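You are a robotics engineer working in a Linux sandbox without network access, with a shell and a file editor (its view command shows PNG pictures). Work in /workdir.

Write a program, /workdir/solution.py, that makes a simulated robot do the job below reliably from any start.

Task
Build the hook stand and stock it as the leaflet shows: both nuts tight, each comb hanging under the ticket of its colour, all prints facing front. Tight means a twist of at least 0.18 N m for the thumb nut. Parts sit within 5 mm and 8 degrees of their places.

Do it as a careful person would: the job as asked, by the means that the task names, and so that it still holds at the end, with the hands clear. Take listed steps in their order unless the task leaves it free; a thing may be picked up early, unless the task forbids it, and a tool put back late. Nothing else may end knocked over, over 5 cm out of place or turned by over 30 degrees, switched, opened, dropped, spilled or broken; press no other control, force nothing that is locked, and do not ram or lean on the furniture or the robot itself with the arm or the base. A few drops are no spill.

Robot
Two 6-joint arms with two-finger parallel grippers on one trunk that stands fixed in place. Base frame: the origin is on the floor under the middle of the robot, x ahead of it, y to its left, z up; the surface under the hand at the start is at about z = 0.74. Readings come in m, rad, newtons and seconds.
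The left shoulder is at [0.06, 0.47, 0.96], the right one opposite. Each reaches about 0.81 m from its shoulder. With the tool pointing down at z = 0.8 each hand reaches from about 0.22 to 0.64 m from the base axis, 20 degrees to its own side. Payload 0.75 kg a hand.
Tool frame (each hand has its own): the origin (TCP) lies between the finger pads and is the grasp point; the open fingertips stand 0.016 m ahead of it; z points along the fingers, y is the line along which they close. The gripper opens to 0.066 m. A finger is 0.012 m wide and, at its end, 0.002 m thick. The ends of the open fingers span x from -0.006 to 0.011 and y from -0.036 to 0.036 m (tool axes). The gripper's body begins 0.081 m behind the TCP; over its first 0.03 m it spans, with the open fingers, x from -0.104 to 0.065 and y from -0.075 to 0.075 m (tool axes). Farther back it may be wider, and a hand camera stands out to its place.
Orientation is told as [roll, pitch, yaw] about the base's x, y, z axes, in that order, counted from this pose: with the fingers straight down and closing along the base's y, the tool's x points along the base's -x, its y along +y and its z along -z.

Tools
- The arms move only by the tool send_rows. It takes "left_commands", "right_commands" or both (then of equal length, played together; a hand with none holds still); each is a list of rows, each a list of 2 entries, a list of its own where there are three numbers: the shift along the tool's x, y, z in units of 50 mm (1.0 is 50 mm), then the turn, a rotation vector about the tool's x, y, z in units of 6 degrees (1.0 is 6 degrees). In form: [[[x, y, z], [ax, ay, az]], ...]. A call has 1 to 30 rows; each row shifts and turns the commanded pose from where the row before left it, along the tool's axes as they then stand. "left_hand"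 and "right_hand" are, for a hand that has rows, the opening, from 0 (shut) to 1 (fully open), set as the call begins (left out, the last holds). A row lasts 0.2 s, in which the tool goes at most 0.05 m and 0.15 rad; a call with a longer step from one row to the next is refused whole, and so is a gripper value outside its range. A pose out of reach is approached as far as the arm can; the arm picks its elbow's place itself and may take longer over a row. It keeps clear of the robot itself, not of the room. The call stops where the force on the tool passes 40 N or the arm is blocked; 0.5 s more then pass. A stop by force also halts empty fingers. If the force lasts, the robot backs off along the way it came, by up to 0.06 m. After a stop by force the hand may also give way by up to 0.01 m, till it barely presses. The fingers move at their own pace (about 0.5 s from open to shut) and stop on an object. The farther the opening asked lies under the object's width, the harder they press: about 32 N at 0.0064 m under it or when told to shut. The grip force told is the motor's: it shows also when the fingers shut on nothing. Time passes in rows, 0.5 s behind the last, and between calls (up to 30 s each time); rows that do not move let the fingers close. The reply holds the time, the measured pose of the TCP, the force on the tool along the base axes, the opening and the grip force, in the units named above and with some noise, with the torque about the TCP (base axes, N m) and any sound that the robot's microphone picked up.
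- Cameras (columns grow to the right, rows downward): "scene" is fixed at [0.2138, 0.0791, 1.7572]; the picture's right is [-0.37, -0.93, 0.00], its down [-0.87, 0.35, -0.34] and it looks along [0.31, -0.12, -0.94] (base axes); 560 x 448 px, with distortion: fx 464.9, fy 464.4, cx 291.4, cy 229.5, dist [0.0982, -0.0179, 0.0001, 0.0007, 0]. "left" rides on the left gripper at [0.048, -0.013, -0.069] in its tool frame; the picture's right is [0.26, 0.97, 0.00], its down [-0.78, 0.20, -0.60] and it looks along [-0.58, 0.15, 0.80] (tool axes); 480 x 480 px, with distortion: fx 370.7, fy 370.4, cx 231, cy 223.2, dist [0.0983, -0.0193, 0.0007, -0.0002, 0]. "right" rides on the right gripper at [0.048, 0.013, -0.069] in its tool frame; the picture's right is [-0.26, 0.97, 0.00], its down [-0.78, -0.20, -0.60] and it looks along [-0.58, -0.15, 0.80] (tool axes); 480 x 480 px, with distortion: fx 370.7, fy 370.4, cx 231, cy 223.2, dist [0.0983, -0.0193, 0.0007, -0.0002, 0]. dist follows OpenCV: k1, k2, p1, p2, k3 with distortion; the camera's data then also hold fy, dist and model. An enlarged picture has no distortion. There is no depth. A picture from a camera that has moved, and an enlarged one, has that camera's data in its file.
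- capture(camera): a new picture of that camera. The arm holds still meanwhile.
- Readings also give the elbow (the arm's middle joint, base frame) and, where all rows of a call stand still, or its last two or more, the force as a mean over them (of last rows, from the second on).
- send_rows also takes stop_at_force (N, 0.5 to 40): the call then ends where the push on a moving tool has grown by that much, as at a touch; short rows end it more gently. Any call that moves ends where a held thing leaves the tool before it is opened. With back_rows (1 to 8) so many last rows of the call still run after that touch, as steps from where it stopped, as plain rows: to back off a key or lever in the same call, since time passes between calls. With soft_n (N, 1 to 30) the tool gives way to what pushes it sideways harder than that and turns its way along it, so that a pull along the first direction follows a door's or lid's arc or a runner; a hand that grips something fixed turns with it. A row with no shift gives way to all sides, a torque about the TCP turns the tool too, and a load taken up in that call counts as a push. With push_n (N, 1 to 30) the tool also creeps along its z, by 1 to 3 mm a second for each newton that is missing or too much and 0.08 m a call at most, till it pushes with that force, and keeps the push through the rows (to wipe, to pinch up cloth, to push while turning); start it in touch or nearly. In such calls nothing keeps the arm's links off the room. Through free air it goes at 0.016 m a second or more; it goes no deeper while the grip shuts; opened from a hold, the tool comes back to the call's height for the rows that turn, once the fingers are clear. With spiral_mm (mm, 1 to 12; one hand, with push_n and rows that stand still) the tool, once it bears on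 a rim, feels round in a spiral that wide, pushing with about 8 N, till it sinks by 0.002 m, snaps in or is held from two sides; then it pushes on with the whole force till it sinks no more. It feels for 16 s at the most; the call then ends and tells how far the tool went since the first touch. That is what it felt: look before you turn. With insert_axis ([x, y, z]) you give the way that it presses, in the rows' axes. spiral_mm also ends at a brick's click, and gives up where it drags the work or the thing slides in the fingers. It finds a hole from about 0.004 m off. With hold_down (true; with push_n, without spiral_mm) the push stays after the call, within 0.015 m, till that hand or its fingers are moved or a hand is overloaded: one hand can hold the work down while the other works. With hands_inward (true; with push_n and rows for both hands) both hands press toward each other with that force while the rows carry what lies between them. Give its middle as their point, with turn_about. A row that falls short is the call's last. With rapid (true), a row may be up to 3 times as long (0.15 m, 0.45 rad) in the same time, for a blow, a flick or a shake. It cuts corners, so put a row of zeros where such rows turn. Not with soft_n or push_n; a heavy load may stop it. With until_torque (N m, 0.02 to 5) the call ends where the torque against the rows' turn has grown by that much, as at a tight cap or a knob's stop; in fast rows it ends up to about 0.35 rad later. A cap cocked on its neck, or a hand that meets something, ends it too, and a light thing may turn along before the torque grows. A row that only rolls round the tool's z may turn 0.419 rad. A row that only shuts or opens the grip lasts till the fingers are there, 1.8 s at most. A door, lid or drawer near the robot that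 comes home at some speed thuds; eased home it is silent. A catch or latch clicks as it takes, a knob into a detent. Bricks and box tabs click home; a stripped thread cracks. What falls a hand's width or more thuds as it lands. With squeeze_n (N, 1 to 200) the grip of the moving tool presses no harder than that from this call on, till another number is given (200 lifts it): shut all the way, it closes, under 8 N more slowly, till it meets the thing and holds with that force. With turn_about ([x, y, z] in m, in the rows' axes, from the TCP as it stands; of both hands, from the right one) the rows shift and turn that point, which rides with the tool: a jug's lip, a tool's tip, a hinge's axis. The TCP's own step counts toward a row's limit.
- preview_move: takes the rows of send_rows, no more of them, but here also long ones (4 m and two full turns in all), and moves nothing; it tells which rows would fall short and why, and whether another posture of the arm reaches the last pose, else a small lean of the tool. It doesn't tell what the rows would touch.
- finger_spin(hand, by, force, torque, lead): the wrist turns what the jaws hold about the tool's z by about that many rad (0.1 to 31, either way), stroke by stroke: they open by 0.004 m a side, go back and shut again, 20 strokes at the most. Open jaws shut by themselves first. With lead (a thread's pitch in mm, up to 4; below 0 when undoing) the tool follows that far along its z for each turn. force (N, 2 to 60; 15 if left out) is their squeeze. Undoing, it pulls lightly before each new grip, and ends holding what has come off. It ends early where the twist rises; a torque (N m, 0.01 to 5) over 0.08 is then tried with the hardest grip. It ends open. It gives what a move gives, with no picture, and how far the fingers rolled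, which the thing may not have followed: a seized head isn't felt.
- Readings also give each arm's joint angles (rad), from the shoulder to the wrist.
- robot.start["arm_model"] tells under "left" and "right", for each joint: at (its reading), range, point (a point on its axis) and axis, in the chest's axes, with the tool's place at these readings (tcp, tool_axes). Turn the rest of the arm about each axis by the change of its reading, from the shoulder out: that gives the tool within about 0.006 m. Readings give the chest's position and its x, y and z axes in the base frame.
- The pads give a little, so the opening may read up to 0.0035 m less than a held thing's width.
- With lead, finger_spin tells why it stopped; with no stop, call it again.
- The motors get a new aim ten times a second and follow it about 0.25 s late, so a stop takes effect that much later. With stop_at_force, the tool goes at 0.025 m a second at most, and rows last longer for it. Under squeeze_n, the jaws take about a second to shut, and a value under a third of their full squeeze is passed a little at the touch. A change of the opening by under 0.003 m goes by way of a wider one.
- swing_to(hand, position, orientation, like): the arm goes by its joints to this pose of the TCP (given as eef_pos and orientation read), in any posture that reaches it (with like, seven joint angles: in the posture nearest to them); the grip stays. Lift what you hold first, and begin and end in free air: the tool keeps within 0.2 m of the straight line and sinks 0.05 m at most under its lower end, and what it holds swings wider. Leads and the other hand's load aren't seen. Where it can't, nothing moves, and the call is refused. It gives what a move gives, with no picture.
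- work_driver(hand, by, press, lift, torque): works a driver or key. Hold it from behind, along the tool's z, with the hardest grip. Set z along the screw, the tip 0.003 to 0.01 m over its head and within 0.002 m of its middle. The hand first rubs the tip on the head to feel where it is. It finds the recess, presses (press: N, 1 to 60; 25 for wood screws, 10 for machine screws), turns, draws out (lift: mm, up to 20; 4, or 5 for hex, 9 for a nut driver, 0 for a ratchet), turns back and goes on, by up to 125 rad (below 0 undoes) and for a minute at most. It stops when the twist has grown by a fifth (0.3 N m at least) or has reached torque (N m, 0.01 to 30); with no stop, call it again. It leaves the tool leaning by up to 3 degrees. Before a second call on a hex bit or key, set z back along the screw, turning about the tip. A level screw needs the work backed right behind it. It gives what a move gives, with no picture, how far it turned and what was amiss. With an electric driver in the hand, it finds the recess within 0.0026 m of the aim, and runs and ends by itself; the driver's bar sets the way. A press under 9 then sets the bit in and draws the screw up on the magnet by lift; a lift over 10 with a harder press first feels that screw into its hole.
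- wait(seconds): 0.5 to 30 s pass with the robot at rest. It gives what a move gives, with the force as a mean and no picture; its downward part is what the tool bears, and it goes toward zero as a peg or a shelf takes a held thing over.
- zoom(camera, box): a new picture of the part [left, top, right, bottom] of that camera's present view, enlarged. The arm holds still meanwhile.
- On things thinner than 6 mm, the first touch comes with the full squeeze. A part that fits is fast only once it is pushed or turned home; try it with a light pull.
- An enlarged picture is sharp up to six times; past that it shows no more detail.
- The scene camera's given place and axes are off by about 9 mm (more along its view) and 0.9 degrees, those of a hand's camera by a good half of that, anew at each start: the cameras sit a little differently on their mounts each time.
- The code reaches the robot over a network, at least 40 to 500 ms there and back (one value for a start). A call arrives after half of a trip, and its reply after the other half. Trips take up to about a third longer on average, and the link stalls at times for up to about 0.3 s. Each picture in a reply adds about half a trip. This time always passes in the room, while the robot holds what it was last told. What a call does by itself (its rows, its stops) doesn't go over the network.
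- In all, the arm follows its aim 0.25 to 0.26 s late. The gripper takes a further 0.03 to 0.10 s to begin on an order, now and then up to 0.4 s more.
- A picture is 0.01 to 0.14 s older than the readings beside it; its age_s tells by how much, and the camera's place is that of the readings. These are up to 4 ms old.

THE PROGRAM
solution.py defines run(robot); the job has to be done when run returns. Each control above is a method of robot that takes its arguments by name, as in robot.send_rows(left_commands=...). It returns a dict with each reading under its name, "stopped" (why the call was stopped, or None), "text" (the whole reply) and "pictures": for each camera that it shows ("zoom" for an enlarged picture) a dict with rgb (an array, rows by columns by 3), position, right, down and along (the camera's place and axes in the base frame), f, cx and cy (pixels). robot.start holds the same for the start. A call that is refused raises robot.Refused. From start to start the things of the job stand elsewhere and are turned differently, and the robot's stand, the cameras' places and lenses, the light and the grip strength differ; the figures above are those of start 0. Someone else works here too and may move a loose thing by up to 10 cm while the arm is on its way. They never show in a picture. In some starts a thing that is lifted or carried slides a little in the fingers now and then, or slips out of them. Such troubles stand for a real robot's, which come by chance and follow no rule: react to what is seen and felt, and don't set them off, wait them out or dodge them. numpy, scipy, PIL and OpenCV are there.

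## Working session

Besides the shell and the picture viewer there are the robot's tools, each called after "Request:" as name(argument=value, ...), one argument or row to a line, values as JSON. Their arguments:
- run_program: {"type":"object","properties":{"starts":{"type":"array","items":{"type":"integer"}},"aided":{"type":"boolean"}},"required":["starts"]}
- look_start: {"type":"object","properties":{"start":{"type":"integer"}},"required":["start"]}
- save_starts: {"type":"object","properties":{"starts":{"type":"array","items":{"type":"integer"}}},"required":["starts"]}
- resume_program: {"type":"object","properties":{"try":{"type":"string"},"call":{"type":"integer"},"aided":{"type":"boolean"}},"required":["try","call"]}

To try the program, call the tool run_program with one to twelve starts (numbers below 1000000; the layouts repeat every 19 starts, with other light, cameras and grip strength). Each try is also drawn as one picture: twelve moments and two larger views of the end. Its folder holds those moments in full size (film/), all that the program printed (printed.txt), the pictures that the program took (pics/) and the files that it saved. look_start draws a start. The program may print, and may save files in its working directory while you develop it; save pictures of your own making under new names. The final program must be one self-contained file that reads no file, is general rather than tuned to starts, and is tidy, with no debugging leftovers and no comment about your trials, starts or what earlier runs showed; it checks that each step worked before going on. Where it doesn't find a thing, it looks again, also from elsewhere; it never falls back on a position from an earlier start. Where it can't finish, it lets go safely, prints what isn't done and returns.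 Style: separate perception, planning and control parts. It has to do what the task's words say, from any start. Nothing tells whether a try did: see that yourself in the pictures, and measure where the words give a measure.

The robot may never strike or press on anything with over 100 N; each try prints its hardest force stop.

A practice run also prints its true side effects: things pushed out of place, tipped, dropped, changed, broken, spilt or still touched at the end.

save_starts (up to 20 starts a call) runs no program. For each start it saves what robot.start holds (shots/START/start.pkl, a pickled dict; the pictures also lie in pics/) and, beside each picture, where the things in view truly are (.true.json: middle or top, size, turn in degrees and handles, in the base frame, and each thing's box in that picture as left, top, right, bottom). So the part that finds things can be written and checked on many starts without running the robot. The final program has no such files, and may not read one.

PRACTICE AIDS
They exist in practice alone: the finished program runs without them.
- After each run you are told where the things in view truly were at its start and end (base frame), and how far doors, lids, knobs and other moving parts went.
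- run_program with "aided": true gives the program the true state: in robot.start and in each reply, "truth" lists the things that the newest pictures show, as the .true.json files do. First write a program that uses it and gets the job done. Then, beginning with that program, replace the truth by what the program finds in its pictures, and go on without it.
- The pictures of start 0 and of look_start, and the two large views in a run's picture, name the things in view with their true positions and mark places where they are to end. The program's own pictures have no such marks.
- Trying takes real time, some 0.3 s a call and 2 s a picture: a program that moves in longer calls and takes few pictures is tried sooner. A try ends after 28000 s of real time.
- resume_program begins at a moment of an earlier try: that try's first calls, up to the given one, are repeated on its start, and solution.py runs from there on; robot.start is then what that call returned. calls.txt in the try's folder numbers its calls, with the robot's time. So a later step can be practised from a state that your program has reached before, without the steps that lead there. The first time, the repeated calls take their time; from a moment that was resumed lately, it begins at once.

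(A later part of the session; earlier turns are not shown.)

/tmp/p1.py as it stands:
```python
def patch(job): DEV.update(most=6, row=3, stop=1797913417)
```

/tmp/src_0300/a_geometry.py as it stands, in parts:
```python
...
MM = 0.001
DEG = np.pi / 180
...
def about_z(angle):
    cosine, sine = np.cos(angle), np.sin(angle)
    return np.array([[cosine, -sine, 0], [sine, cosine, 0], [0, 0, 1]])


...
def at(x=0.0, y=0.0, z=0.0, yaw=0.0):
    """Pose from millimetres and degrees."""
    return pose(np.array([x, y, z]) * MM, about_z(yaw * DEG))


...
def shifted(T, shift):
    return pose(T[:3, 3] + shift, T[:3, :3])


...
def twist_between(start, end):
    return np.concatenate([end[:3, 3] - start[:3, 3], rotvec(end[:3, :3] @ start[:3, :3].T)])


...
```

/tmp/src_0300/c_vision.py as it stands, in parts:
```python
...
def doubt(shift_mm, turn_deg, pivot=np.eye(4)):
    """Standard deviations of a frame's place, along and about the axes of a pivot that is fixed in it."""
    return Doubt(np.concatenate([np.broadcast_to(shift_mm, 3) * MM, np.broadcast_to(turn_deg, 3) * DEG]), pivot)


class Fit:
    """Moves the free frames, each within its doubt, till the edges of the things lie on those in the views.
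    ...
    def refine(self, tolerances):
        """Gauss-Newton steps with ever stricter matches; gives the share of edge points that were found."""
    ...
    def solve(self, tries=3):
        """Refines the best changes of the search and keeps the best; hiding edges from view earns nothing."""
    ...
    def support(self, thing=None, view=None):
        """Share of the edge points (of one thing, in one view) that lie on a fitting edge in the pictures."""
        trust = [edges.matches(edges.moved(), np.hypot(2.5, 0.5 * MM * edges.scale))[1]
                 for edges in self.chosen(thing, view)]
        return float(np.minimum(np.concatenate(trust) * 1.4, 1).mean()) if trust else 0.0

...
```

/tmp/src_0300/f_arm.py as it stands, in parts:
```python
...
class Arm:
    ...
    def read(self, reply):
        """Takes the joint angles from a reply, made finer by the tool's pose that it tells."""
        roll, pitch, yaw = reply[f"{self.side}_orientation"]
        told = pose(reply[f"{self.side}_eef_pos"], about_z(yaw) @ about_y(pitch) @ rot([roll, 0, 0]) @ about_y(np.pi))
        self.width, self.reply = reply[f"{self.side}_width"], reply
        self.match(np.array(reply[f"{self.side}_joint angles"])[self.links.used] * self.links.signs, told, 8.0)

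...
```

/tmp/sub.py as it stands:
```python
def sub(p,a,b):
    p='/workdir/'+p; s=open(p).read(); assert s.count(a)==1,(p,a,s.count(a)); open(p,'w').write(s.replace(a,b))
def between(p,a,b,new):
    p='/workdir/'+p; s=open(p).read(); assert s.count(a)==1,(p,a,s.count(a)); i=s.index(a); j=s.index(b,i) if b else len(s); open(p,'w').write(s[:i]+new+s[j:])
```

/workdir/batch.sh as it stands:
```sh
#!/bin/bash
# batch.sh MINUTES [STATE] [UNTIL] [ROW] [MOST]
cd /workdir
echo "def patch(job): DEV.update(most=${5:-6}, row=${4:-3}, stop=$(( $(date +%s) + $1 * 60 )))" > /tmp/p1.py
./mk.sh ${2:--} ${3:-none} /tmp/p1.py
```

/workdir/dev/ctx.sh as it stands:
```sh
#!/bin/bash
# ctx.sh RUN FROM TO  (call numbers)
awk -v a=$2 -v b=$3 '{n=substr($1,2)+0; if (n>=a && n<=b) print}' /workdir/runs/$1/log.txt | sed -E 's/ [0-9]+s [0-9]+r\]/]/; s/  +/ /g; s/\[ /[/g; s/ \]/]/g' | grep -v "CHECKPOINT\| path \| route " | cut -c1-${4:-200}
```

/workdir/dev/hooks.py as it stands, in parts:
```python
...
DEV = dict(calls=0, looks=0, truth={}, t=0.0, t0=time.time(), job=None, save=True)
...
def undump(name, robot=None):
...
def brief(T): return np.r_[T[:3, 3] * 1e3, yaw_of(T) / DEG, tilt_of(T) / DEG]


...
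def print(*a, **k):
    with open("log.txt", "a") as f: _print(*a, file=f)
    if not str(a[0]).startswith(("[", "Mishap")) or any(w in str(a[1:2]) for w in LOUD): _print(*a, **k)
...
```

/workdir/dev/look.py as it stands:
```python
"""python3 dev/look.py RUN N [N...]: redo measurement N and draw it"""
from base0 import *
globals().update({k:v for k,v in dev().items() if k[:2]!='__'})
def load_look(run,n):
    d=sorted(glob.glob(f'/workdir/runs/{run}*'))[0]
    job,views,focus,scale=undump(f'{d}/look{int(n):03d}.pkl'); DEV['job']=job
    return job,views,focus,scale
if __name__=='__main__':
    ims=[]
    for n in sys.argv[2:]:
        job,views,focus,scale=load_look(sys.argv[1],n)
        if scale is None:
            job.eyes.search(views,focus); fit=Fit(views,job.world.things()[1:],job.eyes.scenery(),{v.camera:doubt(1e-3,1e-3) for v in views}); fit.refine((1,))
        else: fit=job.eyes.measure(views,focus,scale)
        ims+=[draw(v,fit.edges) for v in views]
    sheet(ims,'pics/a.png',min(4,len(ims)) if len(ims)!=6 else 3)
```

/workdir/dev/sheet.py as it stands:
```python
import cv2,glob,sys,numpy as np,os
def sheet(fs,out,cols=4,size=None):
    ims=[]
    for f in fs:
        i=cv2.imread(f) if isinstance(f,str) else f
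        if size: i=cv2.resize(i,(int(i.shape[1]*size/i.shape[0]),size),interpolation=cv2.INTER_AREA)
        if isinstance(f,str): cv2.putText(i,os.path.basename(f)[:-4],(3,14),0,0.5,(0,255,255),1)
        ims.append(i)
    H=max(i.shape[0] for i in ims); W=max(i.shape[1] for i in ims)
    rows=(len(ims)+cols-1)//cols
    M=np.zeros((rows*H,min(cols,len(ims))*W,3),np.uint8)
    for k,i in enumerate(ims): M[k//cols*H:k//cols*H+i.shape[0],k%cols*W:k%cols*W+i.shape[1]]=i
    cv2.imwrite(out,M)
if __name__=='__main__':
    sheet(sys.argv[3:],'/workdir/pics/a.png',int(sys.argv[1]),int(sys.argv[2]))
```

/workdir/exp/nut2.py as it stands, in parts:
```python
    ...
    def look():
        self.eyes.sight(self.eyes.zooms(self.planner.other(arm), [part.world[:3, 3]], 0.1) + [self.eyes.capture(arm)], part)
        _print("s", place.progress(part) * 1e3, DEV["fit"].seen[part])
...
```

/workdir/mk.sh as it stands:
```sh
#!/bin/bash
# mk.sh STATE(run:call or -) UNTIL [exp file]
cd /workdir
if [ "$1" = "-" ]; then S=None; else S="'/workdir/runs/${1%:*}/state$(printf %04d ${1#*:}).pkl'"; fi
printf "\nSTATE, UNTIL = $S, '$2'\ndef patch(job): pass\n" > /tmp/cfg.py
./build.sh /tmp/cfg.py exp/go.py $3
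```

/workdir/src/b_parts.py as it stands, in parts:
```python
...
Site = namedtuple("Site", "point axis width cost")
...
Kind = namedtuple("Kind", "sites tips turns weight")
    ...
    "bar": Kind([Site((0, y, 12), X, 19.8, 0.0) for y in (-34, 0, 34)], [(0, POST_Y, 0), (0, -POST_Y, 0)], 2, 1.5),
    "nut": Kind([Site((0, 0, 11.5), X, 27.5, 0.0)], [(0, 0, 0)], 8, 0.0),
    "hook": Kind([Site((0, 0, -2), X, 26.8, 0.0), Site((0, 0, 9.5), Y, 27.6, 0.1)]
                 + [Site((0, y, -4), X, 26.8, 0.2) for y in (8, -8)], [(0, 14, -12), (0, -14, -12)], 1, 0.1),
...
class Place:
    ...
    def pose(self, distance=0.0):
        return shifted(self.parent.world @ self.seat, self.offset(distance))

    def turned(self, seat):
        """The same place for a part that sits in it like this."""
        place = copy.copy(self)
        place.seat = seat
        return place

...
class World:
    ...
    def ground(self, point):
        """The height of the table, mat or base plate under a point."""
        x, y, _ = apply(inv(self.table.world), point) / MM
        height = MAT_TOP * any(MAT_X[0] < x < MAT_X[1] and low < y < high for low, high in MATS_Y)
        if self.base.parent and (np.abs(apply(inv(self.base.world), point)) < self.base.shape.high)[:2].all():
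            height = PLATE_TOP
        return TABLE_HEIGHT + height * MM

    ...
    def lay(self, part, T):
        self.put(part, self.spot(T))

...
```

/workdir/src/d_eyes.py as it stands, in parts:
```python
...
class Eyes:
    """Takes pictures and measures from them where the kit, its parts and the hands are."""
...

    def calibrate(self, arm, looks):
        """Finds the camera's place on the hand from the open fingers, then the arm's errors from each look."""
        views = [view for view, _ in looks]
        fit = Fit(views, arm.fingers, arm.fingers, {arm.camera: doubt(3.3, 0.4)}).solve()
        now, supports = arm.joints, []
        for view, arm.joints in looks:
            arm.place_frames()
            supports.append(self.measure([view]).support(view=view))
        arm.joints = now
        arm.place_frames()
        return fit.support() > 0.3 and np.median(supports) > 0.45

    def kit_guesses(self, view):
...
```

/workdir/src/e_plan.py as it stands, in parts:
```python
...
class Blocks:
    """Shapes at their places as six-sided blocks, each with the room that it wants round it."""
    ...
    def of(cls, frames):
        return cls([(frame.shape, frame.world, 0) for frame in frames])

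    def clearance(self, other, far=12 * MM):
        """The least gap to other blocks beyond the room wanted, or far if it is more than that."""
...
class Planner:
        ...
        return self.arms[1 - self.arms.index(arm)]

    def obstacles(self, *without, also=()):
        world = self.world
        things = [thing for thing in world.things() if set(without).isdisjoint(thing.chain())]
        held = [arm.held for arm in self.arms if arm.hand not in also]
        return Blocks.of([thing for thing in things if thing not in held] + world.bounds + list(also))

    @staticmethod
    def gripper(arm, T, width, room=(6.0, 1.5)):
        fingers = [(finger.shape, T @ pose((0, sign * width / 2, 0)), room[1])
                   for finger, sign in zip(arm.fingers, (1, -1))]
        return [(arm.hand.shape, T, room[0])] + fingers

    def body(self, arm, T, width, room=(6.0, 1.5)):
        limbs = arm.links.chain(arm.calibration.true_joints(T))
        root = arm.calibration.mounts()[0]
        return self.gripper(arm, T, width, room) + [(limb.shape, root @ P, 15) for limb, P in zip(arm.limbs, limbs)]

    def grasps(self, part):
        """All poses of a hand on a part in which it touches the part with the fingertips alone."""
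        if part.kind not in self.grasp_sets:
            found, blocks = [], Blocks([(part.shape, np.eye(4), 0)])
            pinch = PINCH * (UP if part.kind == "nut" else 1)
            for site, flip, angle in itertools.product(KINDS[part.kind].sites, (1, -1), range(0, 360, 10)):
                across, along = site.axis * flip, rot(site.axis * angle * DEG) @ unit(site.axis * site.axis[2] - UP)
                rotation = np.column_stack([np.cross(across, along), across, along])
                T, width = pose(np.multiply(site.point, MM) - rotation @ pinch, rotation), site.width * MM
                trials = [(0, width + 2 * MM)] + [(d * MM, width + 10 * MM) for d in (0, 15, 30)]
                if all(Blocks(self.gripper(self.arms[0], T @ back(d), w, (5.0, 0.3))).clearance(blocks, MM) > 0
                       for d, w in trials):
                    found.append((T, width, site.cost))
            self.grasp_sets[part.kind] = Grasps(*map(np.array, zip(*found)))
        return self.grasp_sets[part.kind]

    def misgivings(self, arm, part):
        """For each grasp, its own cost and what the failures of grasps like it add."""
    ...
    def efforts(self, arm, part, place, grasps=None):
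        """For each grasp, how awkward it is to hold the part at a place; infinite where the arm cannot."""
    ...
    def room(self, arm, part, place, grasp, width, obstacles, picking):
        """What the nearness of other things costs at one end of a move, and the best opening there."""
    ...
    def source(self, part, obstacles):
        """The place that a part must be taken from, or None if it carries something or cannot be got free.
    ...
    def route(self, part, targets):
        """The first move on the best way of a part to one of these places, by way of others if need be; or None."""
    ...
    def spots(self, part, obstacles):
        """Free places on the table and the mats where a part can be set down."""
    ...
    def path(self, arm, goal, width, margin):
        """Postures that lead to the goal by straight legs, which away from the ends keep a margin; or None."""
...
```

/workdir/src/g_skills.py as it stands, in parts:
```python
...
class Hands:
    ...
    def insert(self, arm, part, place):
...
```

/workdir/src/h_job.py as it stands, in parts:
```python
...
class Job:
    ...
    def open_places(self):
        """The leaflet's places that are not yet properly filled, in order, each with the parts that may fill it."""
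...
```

```bash
cd /workdir; python3 - <<'E'
import sys; sys.path.insert(0,'dev')
from sub import *
sub('src/d_eyes.py','''    def calibrate(self, arm, looks):
        """Finds the camera's place on the hand from the open fingers, then the arm's errors from each look."""
        views = [view for view, _ in looks]
        fit = Fit(views, arm.fingers, arm.fingers, {arm.camera: doubt(3.3, 0.4)}).solve()
        now, supports = arm.joints, []
''','''    @staticmethod
    def find_mount(arm, views):
        """Finds the camera's place on the hand from the open fingers; tells how well the worse one fits.

        The fingers alone are dark in all views, so they stand out in the brightest mix of these.
        """
        mix, free, results = copy.copy(views[0]), {arm.camera: doubt(3.3, 0.4)}, []
        mix.image = np.max([view.image for view in views], 0)
        for shift in itertools.product((-7 * MM, 0, 7 * MM), repeat=3):
            arm.camera.local = shifted(arm.told_mount, np.array(shift))
            fit = Fit([mix], arm.fingers, arm.fingers, free).solve()
            results.append((min(map(fit.support, arm.fingers)), arm.camera.local[:3, 3]))
        arm.camera.local = pose(max(results, key=lambda result: result[0])[1], arm.told_mount[:3, :3])
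        return min(map(Fit(views, arm.fingers, arm.fingers, free).solve().support, arm.fingers))

    def calibrate(self, arm, looks):
        """Finds the camera's place on the hand, then the arm's errors from each look; tells whether all that fits."""
        if self.find_mount(arm, [view for view, _ in looks]) < self.SEEN:
            return False
        now, supports = arm.joints, []
''')
sub('src/d_eyes.py','''        return fit.support() > 0.3 and np.median(supports) > 0.45
''','''        return np.median(supports) > 0.45
''')
E
cat > /tmp/n3.py <<'E'
import sys,re,time; sys.path.insert(0,'/workdir/dev')
from look import *
for d in sorted(glob.glob('/workdir/runs/03[15]_*')+glob.glob('/workdir/runs/04[04]_*')):
    run=os.path.basename(d); log=open(d+'/log.txt').read()
    for side in ('left','right'):
        cal=re.findall(r'look(\d+) x1.0 \d+_'+side+r':\S+ \|  \|',log)[:4]
        if len(cal)<3: continue
        L=[load_look(run,n) for n in cal]; job=L[0][0]; arm=[a for a in job.arms if a.side==side][0]
        views=[l[1][0] for l in L]
        for v in views: v.camera=arm.camera
        old=arm.camera.local.copy(); w=arm.width; t=time.time()
        s=Eyes.find_mount(arm,views); new=arm.camera.local.copy(); t=time.time()-t
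        out=f'{run} {side} w {w*1e3:.1f} sup {s:.2f} {t:.1f}s vs told {twist_between(arm.told_mount,new)*U} vs old {np.linalg.norm(twist_between(old,new)[:3])*1e3:.1f} |'
        for n in re.findall(r'step err.*\n.*look(\d+) x1.0 \d+_'+side+r':',log)[:3]:
            job,views,focus,scale=load_look(run,n); arm=[a for a in job.arms if a.side==side][0]
            if views[0].image is None or arm.held: continue
            arm.camera.local=new
            f=Fit(views[:1],arm.fingers,arm.fingers,{arm.camera:doubt(1,0.2)}); f.refine((3,2,1.5,1)); 
            out+=f' {f.support():.2f}:{np.linalg.norm(twist_between(new,arm.camera.local)[:3])*1e3:.1f}'
        print(out)
E
python3 /tmp/n3.py 2>&1 | grep -v look
```

```text
031_start20 left w 65.9 sup 0.97 1.7s vs told [ 4.05  2.81 -9.28 -0.62 -0.16  0.27] vs old 9.9 | 0.98:0.1 0.82:0.1 0.87:0.5
031_start20 right w 66.0 sup 0.81 1.8s vs told [ 1.08 -4.28 -0.85  0.21  0.25  0.11] vs old 0.0 | 0.71:0.1 0.94:0.1 0.72:0.1
031_start24 left w 66.1 sup 0.89 2.0s vs told [ 3.9  -3.59 -7.59 -0.13 -0.01 -0.54] vs old 8.4 | 0.85:0.2 0.97:0.1 0.88:0.4
031_start24 right w 66.1 sup 0.70 2.0s vs told [-0.81 -0.52  4.2   0.24  0.41 -0.06] vs old 0.1 | 0.92:0.4 0.77:1.0 0.78:0.5
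031_start26 left w 66.1 sup 0.69 2.5s vs told [ 7.31  2.33 -5.66 -0.11 -0.11  0.06] vs old 0.1 | 1.00:0.6 0.75:0.4 0.85:0.5
031_start26 right w 66.0 sup 0.90 1.8s vs told [ 0.78  0.31 -1.88 -0.1  -0.2   0.72] vs old 0.0 | 0.72:0.3 0.98:0.1 0.75:0.3
031_start27 left w 65.9 sup 0.71 1.8s vs told [ 0.89  1.7   5.22  0.04  0.02 -0.52] vs old 0.1 | 0.62:0.1 0.69:0.2 0.76:0.5
031_start27 right w 66.1 sup 0.79 1.8s vs told [ 1.9  -1.04  5.56 -0.   -0.54  0.23] vs old 0.0 | 0.98:0.1 0.86:0.2 0.64:0.2
031_start29 left w 66.5 sup 0.91 1.8s vs told [-0.37  4.3  -1.28 -0.22 -0.17 -0.11] vs old 0.1 |
031_start29 right w 66.0 sup 0.75 2.0s vs told [-0.46  1.24 -8.66  0.28  0.02 -0.2 ] vs old 8.8 |
031_start31 left w 66.1 sup 0.96 1.4s vs told [-2.99  2.12 -2.99 -0.31 -0.03  0.04] vs old 0.0 | 0.72:0.1 0.78:0.2 0.88:0.2
031_start31 right w 65.9 sup 0.65 2.2s vs told [ 3.83 -1.86 -5.33  0.41 -0.06  0.28] vs old 0.4 | 0.99:0.5 0.90:0.6 0.99:0.2
035_start21 left w 66.0 sup 0.94 1.9s vs told [-4.44 -7.14  1.55  0.31 -0.22 -0.53] vs old 0.1 | 0.89:0.3 0.91:0.5 0.95:0.7
035_start21 right w 66.2 sup 0.69 2.2s vs told [-5.9   1.82  2.53 -0.02  0.28  0.26] vs old 0.1 | 0.75:0.3 1.00:0.2 0.77:0.2
035_start22 left w 66.3 sup 0.97 1.8s vs told [-0.45 -0.74  5.28  0.15 -0.06 -0.05] vs old 0.1 | 0.66:0.6 0.85:1.0 0.84:1.0
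035_start22 right w 65.7 sup 0.74 1.7s vs told [-4.44  3.59  3.67  0.08  0.25  0.8 ] vs old 0.0 | 0.81:0.2 0.64:0.2 0.88:0.2
035_start28 left w 66.1 sup 0.94 1.5s vs told [ 1.27 -3.12  1.87 -0.41 -0.31 -0.18] vs old 0.2 | 0.74:0.3 0.77:0.4 0.95:0.6
035_start28 right w 66.3 sup 0.67 2.0s vs told [ 1.7  -4.22 -1.49  0.64  0.21  0.02] vs old 0.1 | 0.68:0.7 0.79:0.8 0.71:0.1
040_start104 left w 66.0 sup 0.79 2.0s vs told [ 2.38 -0.38 -2.89 -0.19 -0.38 -0.19] vs old 0.1 |
040_start104 right w 66.1 sup 0.70 1.7s vs told [ 2.4  -0.17  4.19  0.46 -0.16  0.57] vs old 0.0 |
040_start109 left w 66.1 sup 0.76 2.0s vs told [ 3.68 -1.74 -4.12  0.12 -0.03 -0.77] vs old 0.3 |
040_start109 right w 66.0 sup 0.70 2.3s vs told [-1.37  2.13  0.74  0.18  0.32  0.33] vs old 0.1 |
040_start34 left w 66.1 sup 0.93 1.6s vs told [ 1.97 -3.35 -4.4   0.08  0.02 -0.37] vs old 0.1 |
040_start34 right w 66.3 sup 0.74 2.3s vs told [-7.71 -3.75  8.68 -0.05 -0.39  0.32] vs old 9.7 | 0.97:0.4 0.58:0.3 0.96:0.3
040_start54 left w 66.0 sup 0.93 2.0s vs told [-1.86  5.18  4.79 -0.16  0.05  0.06] vs old 0.0 |
040_start54 right w 66.1 sup 0.71 1.7s vs told [ 3.88  2.74 -1.67  0.12 -0.77  0.38] vs old 0.3 | 0.65:0.5 0.85:0.4
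044_start104 left w 66.0 sup 0.79 1.8s vs told [ 2.39 -0.38 -2.89 -0.2  -0.39 -0.19] vs old 0.1 | 0.95:0.1 0.94:0.4 0.86:0.2
044_start104 right w 66.1 sup 0.69 1.8s vs told [ 2.41 -0.16  4.19  0.47 -0.16  0.57] vs old 0.0 | 0.85:0.6 0.70:0.9 0.78:0.5
044_start109 left w 66.1 sup 0.76 2.0s vs told [ 3.67 -1.76 -4.12  0.12 -0.03 -0.78] vs old 0.3 | 0.83:0.3 0.79:0.3 0.76:0.4
044_start109 right w 66.0 sup 0.73 1.9s vs told [-1.38  2.14  0.77  0.19  0.32  0.32] vs old 0.1 | 0.71:0.3 0.88:0.2 0.89:0.7
044_start137 left w 66.1 sup 0.74 2.8s vs told [ 5.23  2.3  -9.58 -0.85 -0.15 -0.3 ] vs old 9.8 | 0.86:0.6 0.97:0.5 0.87:0.8
044_start137 right w 66.0 sup 0.73 2.0s vs told [ 4.11 -0.09 -3.86 -0.19 -0.18  0.65] vs old 0.1 | 0.76:0.4 0.98:0.4 0.81:0.1
044_start34 left w 66.1 sup 0.93 1.8s vs told [ 1.97 -3.34 -4.41  0.09  0.02 -0.37] vs old 0.1 |
044_start34 right w 66.3 sup 0.73 2.5s vs told [-7.74 -3.69  8.69 -0.02 -0.37  0.34] vs old 7.6 | 0.64:0.4 0.64:0.1 0.97:0.2
```

```bash
cd /workdir; python3 - <<'E'
import sys; sys.path.insert(0,'dev')
from sub import *
sub('src/d_eyes.py','''        for shift in itertools.product((-7 * MM, 0, 7 * MM), repeat=3):
            arm.camera.local = shifted(arm.told_mount, np.array(shift))
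''','''        for shift in itertools.product((-7, 0, 7), (-7, 0, 7), range(-14, 15, 7)):
            arm.camera.local = shifted(arm.told_mount, np.multiply(shift, MM))
''')
E
cat > /tmp/n4.py <<'E'
import sys,re,time; sys.path.insert(0,'/workdir/dev')
from look import *
job=undump('/workdir/runs/044_start137/state0438.pkl'); DEV['job']=job
W,P=job.world,job.planner
kind,place,parts=next(job.open_places()); print(kind,brief(place.pose()),[(brief(p.world),e) for p,e in parts.items()])
for part in parts:
    ob=P.obstacles(part); src=P.source(part,ob); print(src, Blocks.of([part]).clearance(ob,MM))
    for arm in job.arms:
        for nm,pl in [('src',src)]+[('goal',place.turned(place.seat@t)) for t in part.turns[:8]]:
            e=P.efforts(arm,part,pl); ks=np.argsort(e)[:4]; G=P.grasps(part)
            print(arm.side,nm,np.isfinite(e).sum(),[(int(k),round(e[k],2),round(P.room(arm,part,pl,G.poses[k],G.widths[k],ob,nm=='src')[0],2)) for k in ks if np.isfinite(e[k])])
    print(len(P.spots(part,ob)), P.route(part,[place]))
E
python3 /tmp/n4.py 2>&1 | grep -v look
```

```text
nut [ 420.9  -135.9   909.39    0.6     0.27] [(array([267.89,  44.62, 740.03, 150.65,   0.02]), 0.0)]
<sol.Place object at 0x7f1c59e97250> 2.298717128845773e-05
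left src 19 [(0, np.float64(0.0), inf), (36, np.float64(0.0), inf), (37, np.float64(0.01), inf), (1, np.float64(0.01), inf)]
left goal 0 []
left goal 0 []
left goal 0 []
left goal 0 []
left goal 0 []
left goal 0 []
left goal 0 []
left goal 0 []
right src 6 [(34, np.float64(0.06), inf), (35, np.float64(0.06), inf), (0, np.float64(0.82), inf), (33, np.float64(1.98), inf)]
right goal 1 [(36, np.float64(0.05), np.float64(0.02))]
right goal 1 [(36, np.float64(0.04), np.float64(0.54))]
right goal 1 [(36, np.float64(0.05), np.float64(0.62))]
right goal 1 [(0, np.float64(0.05), np.float64(0.55))]
right goal 1 [(0, np.float64(0.05), np.float64(0.02))]
right goal 1 [(0, np.float64(0.04), np.float64(0.54))]
right goal 1 [(0, np.float64(0.05), np.float64(0.62))]
right goal 1 [(36, np.float64(0.05), np.float64(0.55))]
[0 0s 2r]  route nut None 1.8s
84 None
```

```bash
cd /workdir; python3 - <<'E'
import sys; sys.path.insert(0,'dev')
from sub import *
sub('src/b_parts.py','''    "nut": Kind([Site((0, 0, 11.5), X, 27.5, 0.0)], [(0, 0, 0)], 8, 0.0),
''','''    "nut": Kind([Site((0, 0, 11.5), about_z(k * 45 * DEG) @ X, 27.5, 0.0) for k in range(4)], [(0, 0, 0)], 8, 0.0),
''')
E
cat > /tmp/n5.py <<'E'
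import sys,re,time; sys.path.insert(0,'/workdir/dev')
from look import *
job=undump('/workdir/runs/044_start137/state0438.pkl'); DEV['job']=job
W,P=job.world,job.planner
kind,place,parts=next(job.open_places()); part=list(parts)[0]
print(len(P.grasps(part).poses), brief(W.base.world), brief(W.table.world))
rng=np.random.default_rng(0)
for x,y in [(268,44.6),(283,40),(283,150),(283,-120),(240,200),(230,0),(300,215),(380,215),(420,210),(478,0),(478,120),(500,-100),(540,60),(420,-180),(340,-182)]:
    T=at(x,y,740,rng.uniform(0,360)); T[2,3]=W.ground(T[:3,3]); W.lay(part,T); t=time.time()
    m=P.route(part,[place]); print((x,y),m and (m.arm.side,round(m.cost,2),brief(m.place.pose())),f'{time.time()-t:.1f}s')
E
python3 /tmp/n5.py 2>&1 | grep -v "look\|route"
```

```text
144 [378.91  13.97 740.01   0.07   0.21] [377.91  41.03 740.    -0.12   0.  ]
(268, 44.6) ('left', np.float64(5.35), array([252.8 ,  -8.71, 740.  ,  89.88,   0.  ])) 4.6s
(283, 40) ('left', np.float64(4.74), array([263.8 ,  -8.73, 740.  , -90.12,   0.  ])) 5.7s
(283, 150) ('left', np.float64(5.34), array([263.8 ,  -8.73, 740.  , 179.88,   0.  ])) 4.6s
(283, -120) ('right', np.float64(0.58), array([ 420.9 , -135.9 ,  909.39,   90.6 ,    0.27])) 0.1s
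(240, 200) ('left', np.float64(4.27), array([263.8 ,  -8.73, 740.  , -90.12,   0.  ])) 4.5s
(230, 0) ('right', np.float64(4.29), array([ 420.94, -417.06,  740.  ,   89.88,    0.  ])) 4.4s
(300, 215) ('left', np.float64(5.17), array([263.8 ,  -8.73, 740.  ,  -0.12,   0.  ])) 5.1s
(380, 215) ('left', np.float64(5.98), array([263.71, -53.73, 740.  , -90.12,   0.  ])) 4.6s
(420, 210) None 2.9s
(478, 0) None 2.8s
(478, 120) ('left', np.float64(7.04), array([263.71, -53.73, 740.  ,  -0.12,   0.  ])) 4.6s
(500, -100) None 2.9s
(540, 60) None 2.5s
(420, -180) None 3.0s
(340, -182) None 3.3s
```

```bash
cd /workdir; dev/ctx.sh 044_start109 150 345 170 | grep -v "step err\|look\|width" | head -70; grep -n "CARRY sign" runs/044_start109/log.txt | cut -c1-40; tail -42 runs/044_start109/log.txt | sed -E 's/ [0-9]+s [0-9]+r\]/]/; s/  +/ /g' | cut -c1-190
```

```text
[172] truth hook stand base [508. 81. 762.] 89.0 0 moved 10
[172] steer l off [-1.4 2.6 0.3 -0.5] F [15.5 -9.5 -6.8] w 29 r off [-6.4 3.1 -0.6 -0.6] F [19.2 19.4 -5.9] w 16
[173] truth hook stand base [491. 85. 762.] 89.0 0 moved 17
[173] steer l off [-1.8 2.9 -0. -0.5] F [16.5 -11.4 -8.] w 29 r off [-7.1 3.3 -1. -0.5] F [18.3 20.8 -6.7] w 15
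[174] truth hook stand base [475. 88. 762.] 89.0 0 moved 16
[174] steer l off [-1.9 2.8 0.5 -0.6] F [16.6 -12.2 -7.8] w 29 r off [-7.4 3.6 -1.2 -0.5] F [16.9 19.4 -5.3] w 15
[175] truth hook stand base [459. 90. 762.] 88.0 0 moved 16
[175] steer l off [-2.1 2.6 0.1 -0.5] F [15.6 -11.9 -8.7] w 29 r off [-6.9 3.6 -1.3 -0.5] F [15.3 18.3 -7.3] w 15
[176] truth hook stand base [445. 93. 762.] 89.0 0 moved 14
[176] steer l off [-2.1 2.9 -0.3 -1.] F [14.5 -11. -9.4] w 29 r off [-9.4 4.2 -1.6 -0.7] F [14.8 17.8 -6.5] w 15
[177] truth hook stand base [428. 96. 762.] 88.0 0 moved 17
[177] steer l off [-2. 2.5 -0.1 -0.9] F [15.3 -9.9 -7.4] w 29 r off [-8.1 4.1 -1.7 -0.6] F [13.1 17.5 -5.4] w 15
[178] truth hook stand base [422. 98. 762.] 91.0 0 moved 6
[178] steer l off [-3.8 -1.6 -0.1 1.3] F [15.3 -6.3 -6.8] w 29 r off [3.3 -0.1 -1.9 0.8] F [5.1 16. -3.5] w 15
[179] steer l off [-3.9 -5.5 -0.1 1.5] F [10.6 -1.5 -3.] w 29 r off [9.9 -2.3 -3.1 1.5] F [1.5 9.7 -10.2] w 15
[180] truth hook stand base [428. 98. 762.] 103.0 0 moved 6
[180] steer l off [-3.8 -5.8 -0.2 0.8] F [11.3 -3. -5.3] w 29 r off [6.3 -1.5 -6.4 1.4] F [-10.5 -11.8 -5.2] w 14
[181] steer l off [-7.5 -9.4 -0.1 1.8] F [14. 2.1 -8.1] w 29 r off [8.4 -2.7 -7. 1.7] F [-17.8 -13.7 20.4] w 13
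[182] steer l off [-6. -8.6 -0.2 1.] F [10.7 2.6 -6.2] w 29 r off [6.1 -1.8 -6.5 1.4] F [-15.3 -13.1 16.3] w 13
[183] truth hook stand base [427. 96. 762.] 119.0 0 moved 2
[183] steer l off [-5. -7.2 -0.4 1.] F [0.9 9.7 -5.4] w 29 r off [5.3 -0.6 -6.1 1.3] F [-19.8 -19.4 15.3] w 13
[184] steer l off [-6.1 -8.5 -0.4 1.7] F [-2.7 18. 2.7] w 29 r off [5.7 0.5 -6.2 1.7] F [-22.2 -22.1 15.1] w 13
[185] truth hook stand base [429. 97. 762.] 129.0 0 moved 2
[185] steer l off [-7.7 -9.2 -0.3 1.1] F [-2.3 19.9 3.9] w 29 r off [3.6 0.7 -6.2 1.6] F [-21. -21.9 13.7] w 13
[186] STOPPED send_rows stopped in row 5 (right hand): the force on the tool passed its limit at 40 N (the readings are from after the stop); the commanded pose is now th
[186] steer l off [-11.2 -14.3 -0.1 3.6] F [1.8 -6.3 0.4] w 29 r off [5.6 2.4 -6.5 4.2] F [5.1 6. 3.1] w 13
[187] steer l off [0. 0.1 0. 0.2] F [1. -6.1 0.4] w 29 r off [0. 0. 0. 0.] F [4.7 6.4 1.4] w 13
[191] slid to [414.6 119.4 740. -137.3 0.]
[194] SLIDE [413.4 121.4 740. -136.9 0.] to [412. 119.1 740. -116.5 0.] [('left', [43.0, -150.0, 32.0], [0.0, 0.0, -1.0]), ('right', [43.0, 115.0, 24.0], [-0.3, 0.0, -0.9
[221] steer l off [-6.3 -10.1 0.1 1.6] F [-3.4 21.8 9.6] w 29 r off [4.1 0.1 0.8 1.6] F [-20.7 -21.2 9.8] w 16
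[222] truth hook stand base [428. 95. 762.] 142.0 0 moved 2
[222] steer l off [-4.2 -8.7 0.6 1.1] F [-3.7 19.9 8.2] w 29 r off [3.1 1.2 1. 1.5] F [-22.7 -23.5 8.7] w 16
[223] steer l off [-4. -9.3 1. 1.2] F [-4. 21.4 10.9] w 29 r off [2.6 2.5 1.5 1.4] F [-22.5 -23.7 9.2] w 16
[224] STOPPED send_rows stopped in row 5 (right hand): the force on the tool passed its limit at 40 N (the readings are from after the stop); the commanded pose is now th
[224] steer l off [-4.7 -14.4 1. 3.9] F [0.6 -1.9 2.3] w 29 r off [4.6 5.6 1.5 4.2] F [15.4 16.5 2.4] w 16
[225] steer l off [-0. 0. 0. 0.2] F [0.1 -2.6 0.6] w 28 r off [0. -0. -0.1 0.] F [14.3 14.8 1.5] w 16
[229] slid to [412.9 118.9 740. -118.6 0.]
[232] SLIDE [412.6 119.3 740. -118.6 0.] to [412. 119.1 740. -19. 0.] [('left', [-61.0, 45.0, 21.0], [0.0, 0.2, -1.0]), ('right', [43.0, -150.0, 40.0], [-0.3, 0.0, -0.9])
[261] truth hook stand base [425. 92. 762.] 154.0 0 moved 4
[261] steer l off [1.4 4.5 0.4 1.5] F [11.4 -10.8 -6.6] w 13 r off [1.6 -2.6 0.6 1.2] F [6.8 27.8 -7.8] w 29
[262] truth hook stand base [423. 92. 762.] 158.0 0 moved 2
[262] steer l off [3.6 7.1 0.6 1.9] F [13.9 -17. -6.3] w 13 r off [5.5 -4.2 0.4 1.4] F [4.5 26. -7.6] w 29
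[263] steer l off [4.5 8.5 0.9 2.4] F [9.7 -14.2 -7.5] w 13 r off [8.3 -5. 0.4 1.4] F [4.9 23.9 -7.4] w 29
[264] truth hook stand base [426. 94. 762.] 169.0 0 moved 4
[264] steer l off [3.9 8.2 1. 2.1] F [8.9 -13.7 -8.] w 13 r off [9.8 -6. 0.5 1.3] F [2.9 23.1 -7.4] w 29
[265] steer l off [3.3 7.3 1.2 2.1] F [13.2 -13.3 -9.5] w 13 r off [10.5 -6.6 0.5 1.1] F [2.8 20.5 -6.2] w 29
[266] truth hook stand base [428. 95. 762.] -180.0 0 moved 2
[266] steer l off [2.1 6. 1.3 2.1] F [13.7 -13.9 -8.2] w 13 r off [10.7 -6.6 0.2 0.9] F [2.7 19.6 -7.1] w 29
[267] steer l off [1.8 3.5 1.2 2.] F [15.3 -14. -8.9] w 13 r off [10.5 -7.2 0.4 0.8] F [1.4 17. -8.7] w 29
[268] steer l off [0.9 2.6 1. 2.2] F [10.1 -9.4 -7.3] w 13 r off [10. -5.9 0.1 0.9] F [3.5 17.8 -8.7] w 29
[269] truth hook stand base [430. 95. 762.] -164.0 0 moved 2
[269] steer l off [0.8 1.9 0.7 1.7] F [10.5 -8.3 -10.2] w 13 r off [8.1 -4.2 -0.1 0.5] F [-1.9 7.4 -7.8] w 29
[270] steer l off [-0.4 0.1 0.6 1.8] F [9. -7.7 -8.2] w 13 r off [7.6 -5.4 -0.3 0.9] F [1. 12.8 -6.8] w 29
[271] steer l off [-1.4 0.2 0.2 1.6] F [13.3 -9.4 -7.7] w 13 r off [4. -2.7 -0.5 0.7] F [-10.8 -10.4 -6.8] w 28
[272] steer l off [-2.9 -1.1 -0.2 1.7] F [14.3 -9.5 -11.1] w 13 r off [3.5 -3.8 -1. 1.7] F [-14.3 -14.7 1.6] w 29
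[273] steer l off [-2.9 -2.4 -0.4 1.9] F [12.6 -7.8 -8.4] w 13 r off [5.3 -5.4 -1.1 1.5] F [-14.6 -12.7 0.] w 29
[274] truth hook stand base [428. 96. 762.] -141.0 0 moved 2
[274] steer l off [-2.7 -2.8 -0.8 1.7] F [15.3 -9.3 -6.6] w 13 r off [6.6 -5.6 -1.1 1.4] F [-15.8 -11.1 0.7] w 29
[275] steer l off [-3. -3.1 -1.4 1.5] F [10.7 -4.2 -7.] w 13 r off [6.5 -4.9 -1.3 1.] F [-17.1 -12.8 1.8] w 29
[276] steer l off [-3.3 -3.7 -1.7 1.6] F [11.3 -6.2 -7.7] w 13 r off [6.1 -4.9 -1.6 1.2] F [-18.9 -15.1 2.2] w 29
[277] truth hook stand base [430. 95. 762.] -126.0 0 moved 2
[277] steer l off [-4.5 -3.9 -2.1 1.6] F [9.5 -1.3 -4.7] w 13 r off [6.3 -4.8 -1.3 1.4] F [-20.3 -16.2 3.4] w 29
[278] steer l off [-3.8 -4.4 -2.6 1.4] F [1.7 3.8 -8.5] w 13 r off [4.9 -4. -1.7 1.] F [-20. -16. 3.] w 29
[279] steer l off [-7.4 -5.1 -2.8 1.8] F [-3.4 13.1 3.1] w 13 r off [5.2 -3.9 -1.8 1.6] F [-22.6 -16.6 2.4] w 29
[280] truth hook stand base [433. 96. 762.] -113.0 0 moved 3
[280] steer l off [-11.9 -6.6 -2.4 1.4] F [4.9 10.4 3.2] w 13 r off [6.1 -3.3 -1.5 1.8] F [-24.9 -20.5 4.2] w 29
[281] truth hook stand base [430. 96. 762.] -111.0 0 moved 3
[281] steer l off [-10.1 -6.1 -2.3 1.3] F [15. -6.6 -8.4] w 13 r off [4.4 -3. -1.6 1.] F [-23.2 -18.8 5.1] w 29
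[282] steer l off [2. 1.1 -0.4 1.1] F [-7.2 4.5 -9.4] w 13 r off [-1.1 0.3 -0.2 0.1] F [2.9 1.6 -11.1] w 29
[283] truth hook stand base [428. 96. 762.] -110.0 0 moved 2
1500:[1330 2208s 2318r] CARRY sign left 
[1353] step err [-0.8 1. -0.7] 0.6d lag [ 4.1 -8.5 4.3 -10.9 -5.3 8.4] F [ 0.5 -2.8 4.6] s 26.3 off [-1.2 1. -0. -0.5 1. -1.1]
[1354] step err [-0. 0.9 -0.9] 0.2d lag [ 3.4 -9.1 3.9 -9.9 -5.6 8. ] F [ 0.2 -1.7 4.3] s 18.5 off [-0.8 1.1 -0.1 -0.5 1.1 -0.3]
[1355] step err [ 1.5 -0.6 0.6] 0.2d lag [ 2.8 -8.7 3.7 -11.9 -3.6 7. ] F [-6.1 9.9 3.2] s 14.8 off [ 1.5 -0.4 0.6 1.2 -0.4 0.8]
[1356] step err [-0.4 -0.4 0.1] 0.4d lag [ 2.8 -8.1 2.8 -10.8 -2. 6.8] F [ 0.3 -2.8 3.5] s 12.3 off [-0.1 -0.4 -0.6 -0.4 -0.4 0.2]
[1357] step err [-0.5 1.3 -0.5] 0.3d lag [ 2.6 -8.1 2.5 -10.3 -3. 5.4] F [-0.3 0.2 3.1] s 9.5 off [-0.3 1.3 -0.2 -0.8 1.3 -0. ]
[1362] look160 x1.0 391_zoom:0.15/151 392_zoom:0.37/319 393_zoom:0.50/472 394_zoom:0.48/426 395_left:0.49/364 | sign:0.61/390 base:0.44/956 | left hand [ 1.5 -0.1 -1.2 -0. -0. 0. ]; right ha
[1362] watch: s 7.8 off [1.9 3.3 0. 1.6 3.3 0.1] turn 0.3 spread [1.5 2.2 2.7 1.4 1.4 0.8]
[1363] step err [-0. 0.9 0.4] 0.3d lag [ 2.1 -6.9 0.8 -10.3 -1.6 5.6] F [-5. 11.2 2.6] s 7.0 off [ 0.1 0.9 -0.1 -0.2 0.9 0.3]
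[1364] step err [ 0.6 -1.4 1.5] 0.4d lag [ 2.2 -6.9 3.7 -9.8 -2.6 5.2] F [ 3.9 -6.6 -5.1] s 21.5 off [ 1.2 -1.2 0.2 1. -1.2 0.9]
[1365] step err [-0.4 1.3 -0.7] 0.2d lag [ 2.5 -6.6 2. -11.4 -2. 6.9] F [ 0.1 -0.8 4.2] s 19.0 off [-0.6 1.3 -0.6 -0.7 1.3 -0.2]
[1366] step err [-0.3 0.4 -0.5] 0.2d lag [ 2.6 -7.2 2.8 -11.4 -3.4 6.3] F [-4.9 9.7 2.4] s 14.5 off [-0.5 0.7 -0.1 -0.7 0.7 -0.3]
[1367] step err [-0.3 -0.6 0.1] 0.2d lag [ 3. -7.5 3.5 -11.4 -4.1 7. ] F [-6.3 10.1 3. ] s 12.3 off [-0.4 -0.5 -0.1 -0.3 -0.5 -0.3]
[1368] step err [1.4 0.7 0.3] 0.1d lag [ 2.5 -7.1 2.9 -12.5 -3.3 7.5] F [ 0.9 -3.1 5.2] s 10.3 off [ 1.2 0.6 -0. 1.4 0.6 -0.1]
[1369] step err [ 0.1 1.4 -1.4] 0.2d lag [ 2.2 -7.5 1.4 -12.7 -3.1 7.5] F [-1.9 5.4 3.4] s 8.0 off [ 0.3 1.5 0.1 0.4 1.5 -0.3]
[1370] step err [0.7 0.8 0.4] 0.4d lag [ 2. -7.3 1.2 -13.7 -3.5 8.3] F [-3.9 8. 3.4] s 7.5 off [ 0.4 0.8 0.2 0.9 0.8 -0.4]
[1371] step err [0.3 0.2 0.4] 0.4d lag [ 1.8 -7. 1.2 -13.7 -3.5 8. ] F [-4. 9.1 3.4] s 7.0 off [ 0.1 0.4 0.4 0.7 0.4 -0.2]
[1372] step err [-0.1 -0. -0.2] 0.5d lag [ 2.2 -7.5 2.8 -13.6 -4.4 7.9] F [-4. 8. 3.2] s 3.8 off [-0.3 0. 0.5 0.2 0. -0.5]
[1373] step err [ 0.9 -0.3 3. ] 0.4d lag [ 2.2 -6.1 2.8 -14.8 -4.8 7.5] F [-1.8 4.2 8.2] s 3.8 off [ 1.1 -0.4 0.5 1. -0.4 -0.3]
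[1374] step err [0.7 1.1 3.3] 0.5d lag [ 1.2 -3.9 1.6 -15.3 -5.1 9. ] F [-2.2 6.2 12.1] s 1.3 off [ 1.5 0.7 0.1 2.2 0.7 -0.3]
[1375] step err [0.2 0.2 2.5] 0.1d lag [ 1.2 -2.5 0.4 -15.5 -6. 9.2] F [-1.9 2.4 15. ] s 0.8 off [ 1.7 0.9 0.1 2.6 0.9 -0.2]
[1377] width 22.0 -> 21.9 force 0.1
[1378] step err [-1.7 0.2 -2.5] 0.3d lag [ 1.6 -5.1 -1.1 -13. -1. 9.6] F [ 5.8 -11.7 -4.7] 
[1379] step err [ 0.3 -0.1 -0.5] 0.3d lag [ 0.6 -6.1 0.9 -9.1 -2. 4.7] F [ 6.2 -11.6 -4.5] 
[1380] step err [ 0. -0.3 0.3] 0.3d lag [-0.3 -5. 0.1 -6.8 0.3 3.4] F [ 6.4 -10.5 -4.2] 
[1381] step err [-0.7 1. -0.1] 0.3d lag [ 0.6 -4.7 -1.1 -8.2 -1.4 6.1] F [ 1.3 -1.5 3.8] 
[1382] width 22.0 -> 21.9 force 0.0
[1388] look161 x1.0 396_zoom:0.47/481 397_zoom:0.52/390 398_left:0.67/539 399_zoom:0.63/483 400_zoom:0.62/346 | sign:1.00/413 | left hand [-1.2 0. 0.8 -0.1 0.1 -0. ]; right hand [ 0.6 0.6 -1
[1388] done; misfit [ 6.4 17.1] True
[1388] CHECKPOINT 1388 
[1389] search162 base 0.75 [379.4 102.3 739.9 0.7 0.1] 3.2s
[1389] path left 2 0.02 0.2s
[1391] path right 1 0.02 0.2s
[1392] path left 1 0.02 0.2s
[1394] path right 1 0.02 0.2s
[1407] look163 x1.0 402_left:0.56/1544 403_zoom:0.39/1452 404_zoom:0.51/1202 405_zoom:0.38/1298 406_zoom:0.40/1470 407_zoom:0.48/479 408_right:0.50/1369 409_zoom:0.37/1512 410_zoom:0.42/1360
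[1407] path left 1 0.02 0.2s
[1409] path right 1 0.02 0.2s
[1410] CHECKPOINT 1410 
[1410] CHECKPOINT 1410 
The stand is built and stocked.
TRUE base [0.395, 0.078, 0.762] -90.0 upright: 42,150,97 y0 t0; 42,-149,97 y0 t0 | panel: 39,0,80 y0 t3 | bar: 42,0,160 y180 t0 | hook: 5,101,162 y0 t2; 6,33,162 y0 t2; 6,-35,162 y0 t2; 7,-1
real 2477 cpu 628
```

View /workdir/runs/044_start109/film.png

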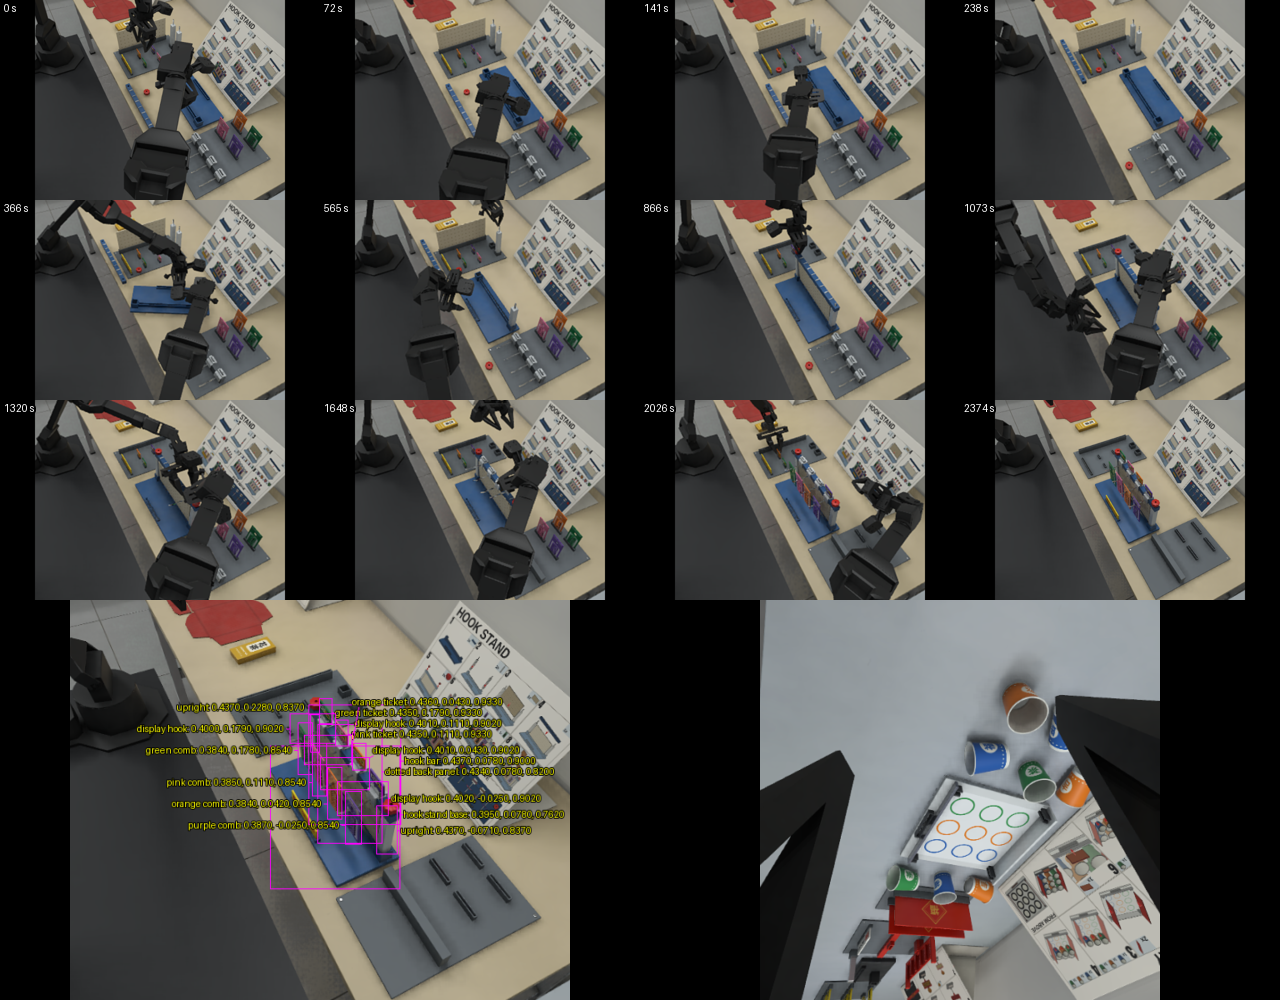

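```bash
cd /workdir; rm -f pics/a.png; python3 dev/sheet.py 4 480 $(ls runs/044_start109/pics/*.png | sort -t/ -k4 -n | tail -18 | sed -n '1p;3p;4p;6p;7p;12p;13p;17p'); ./batch.sh 58
```

```text
(no output)
```

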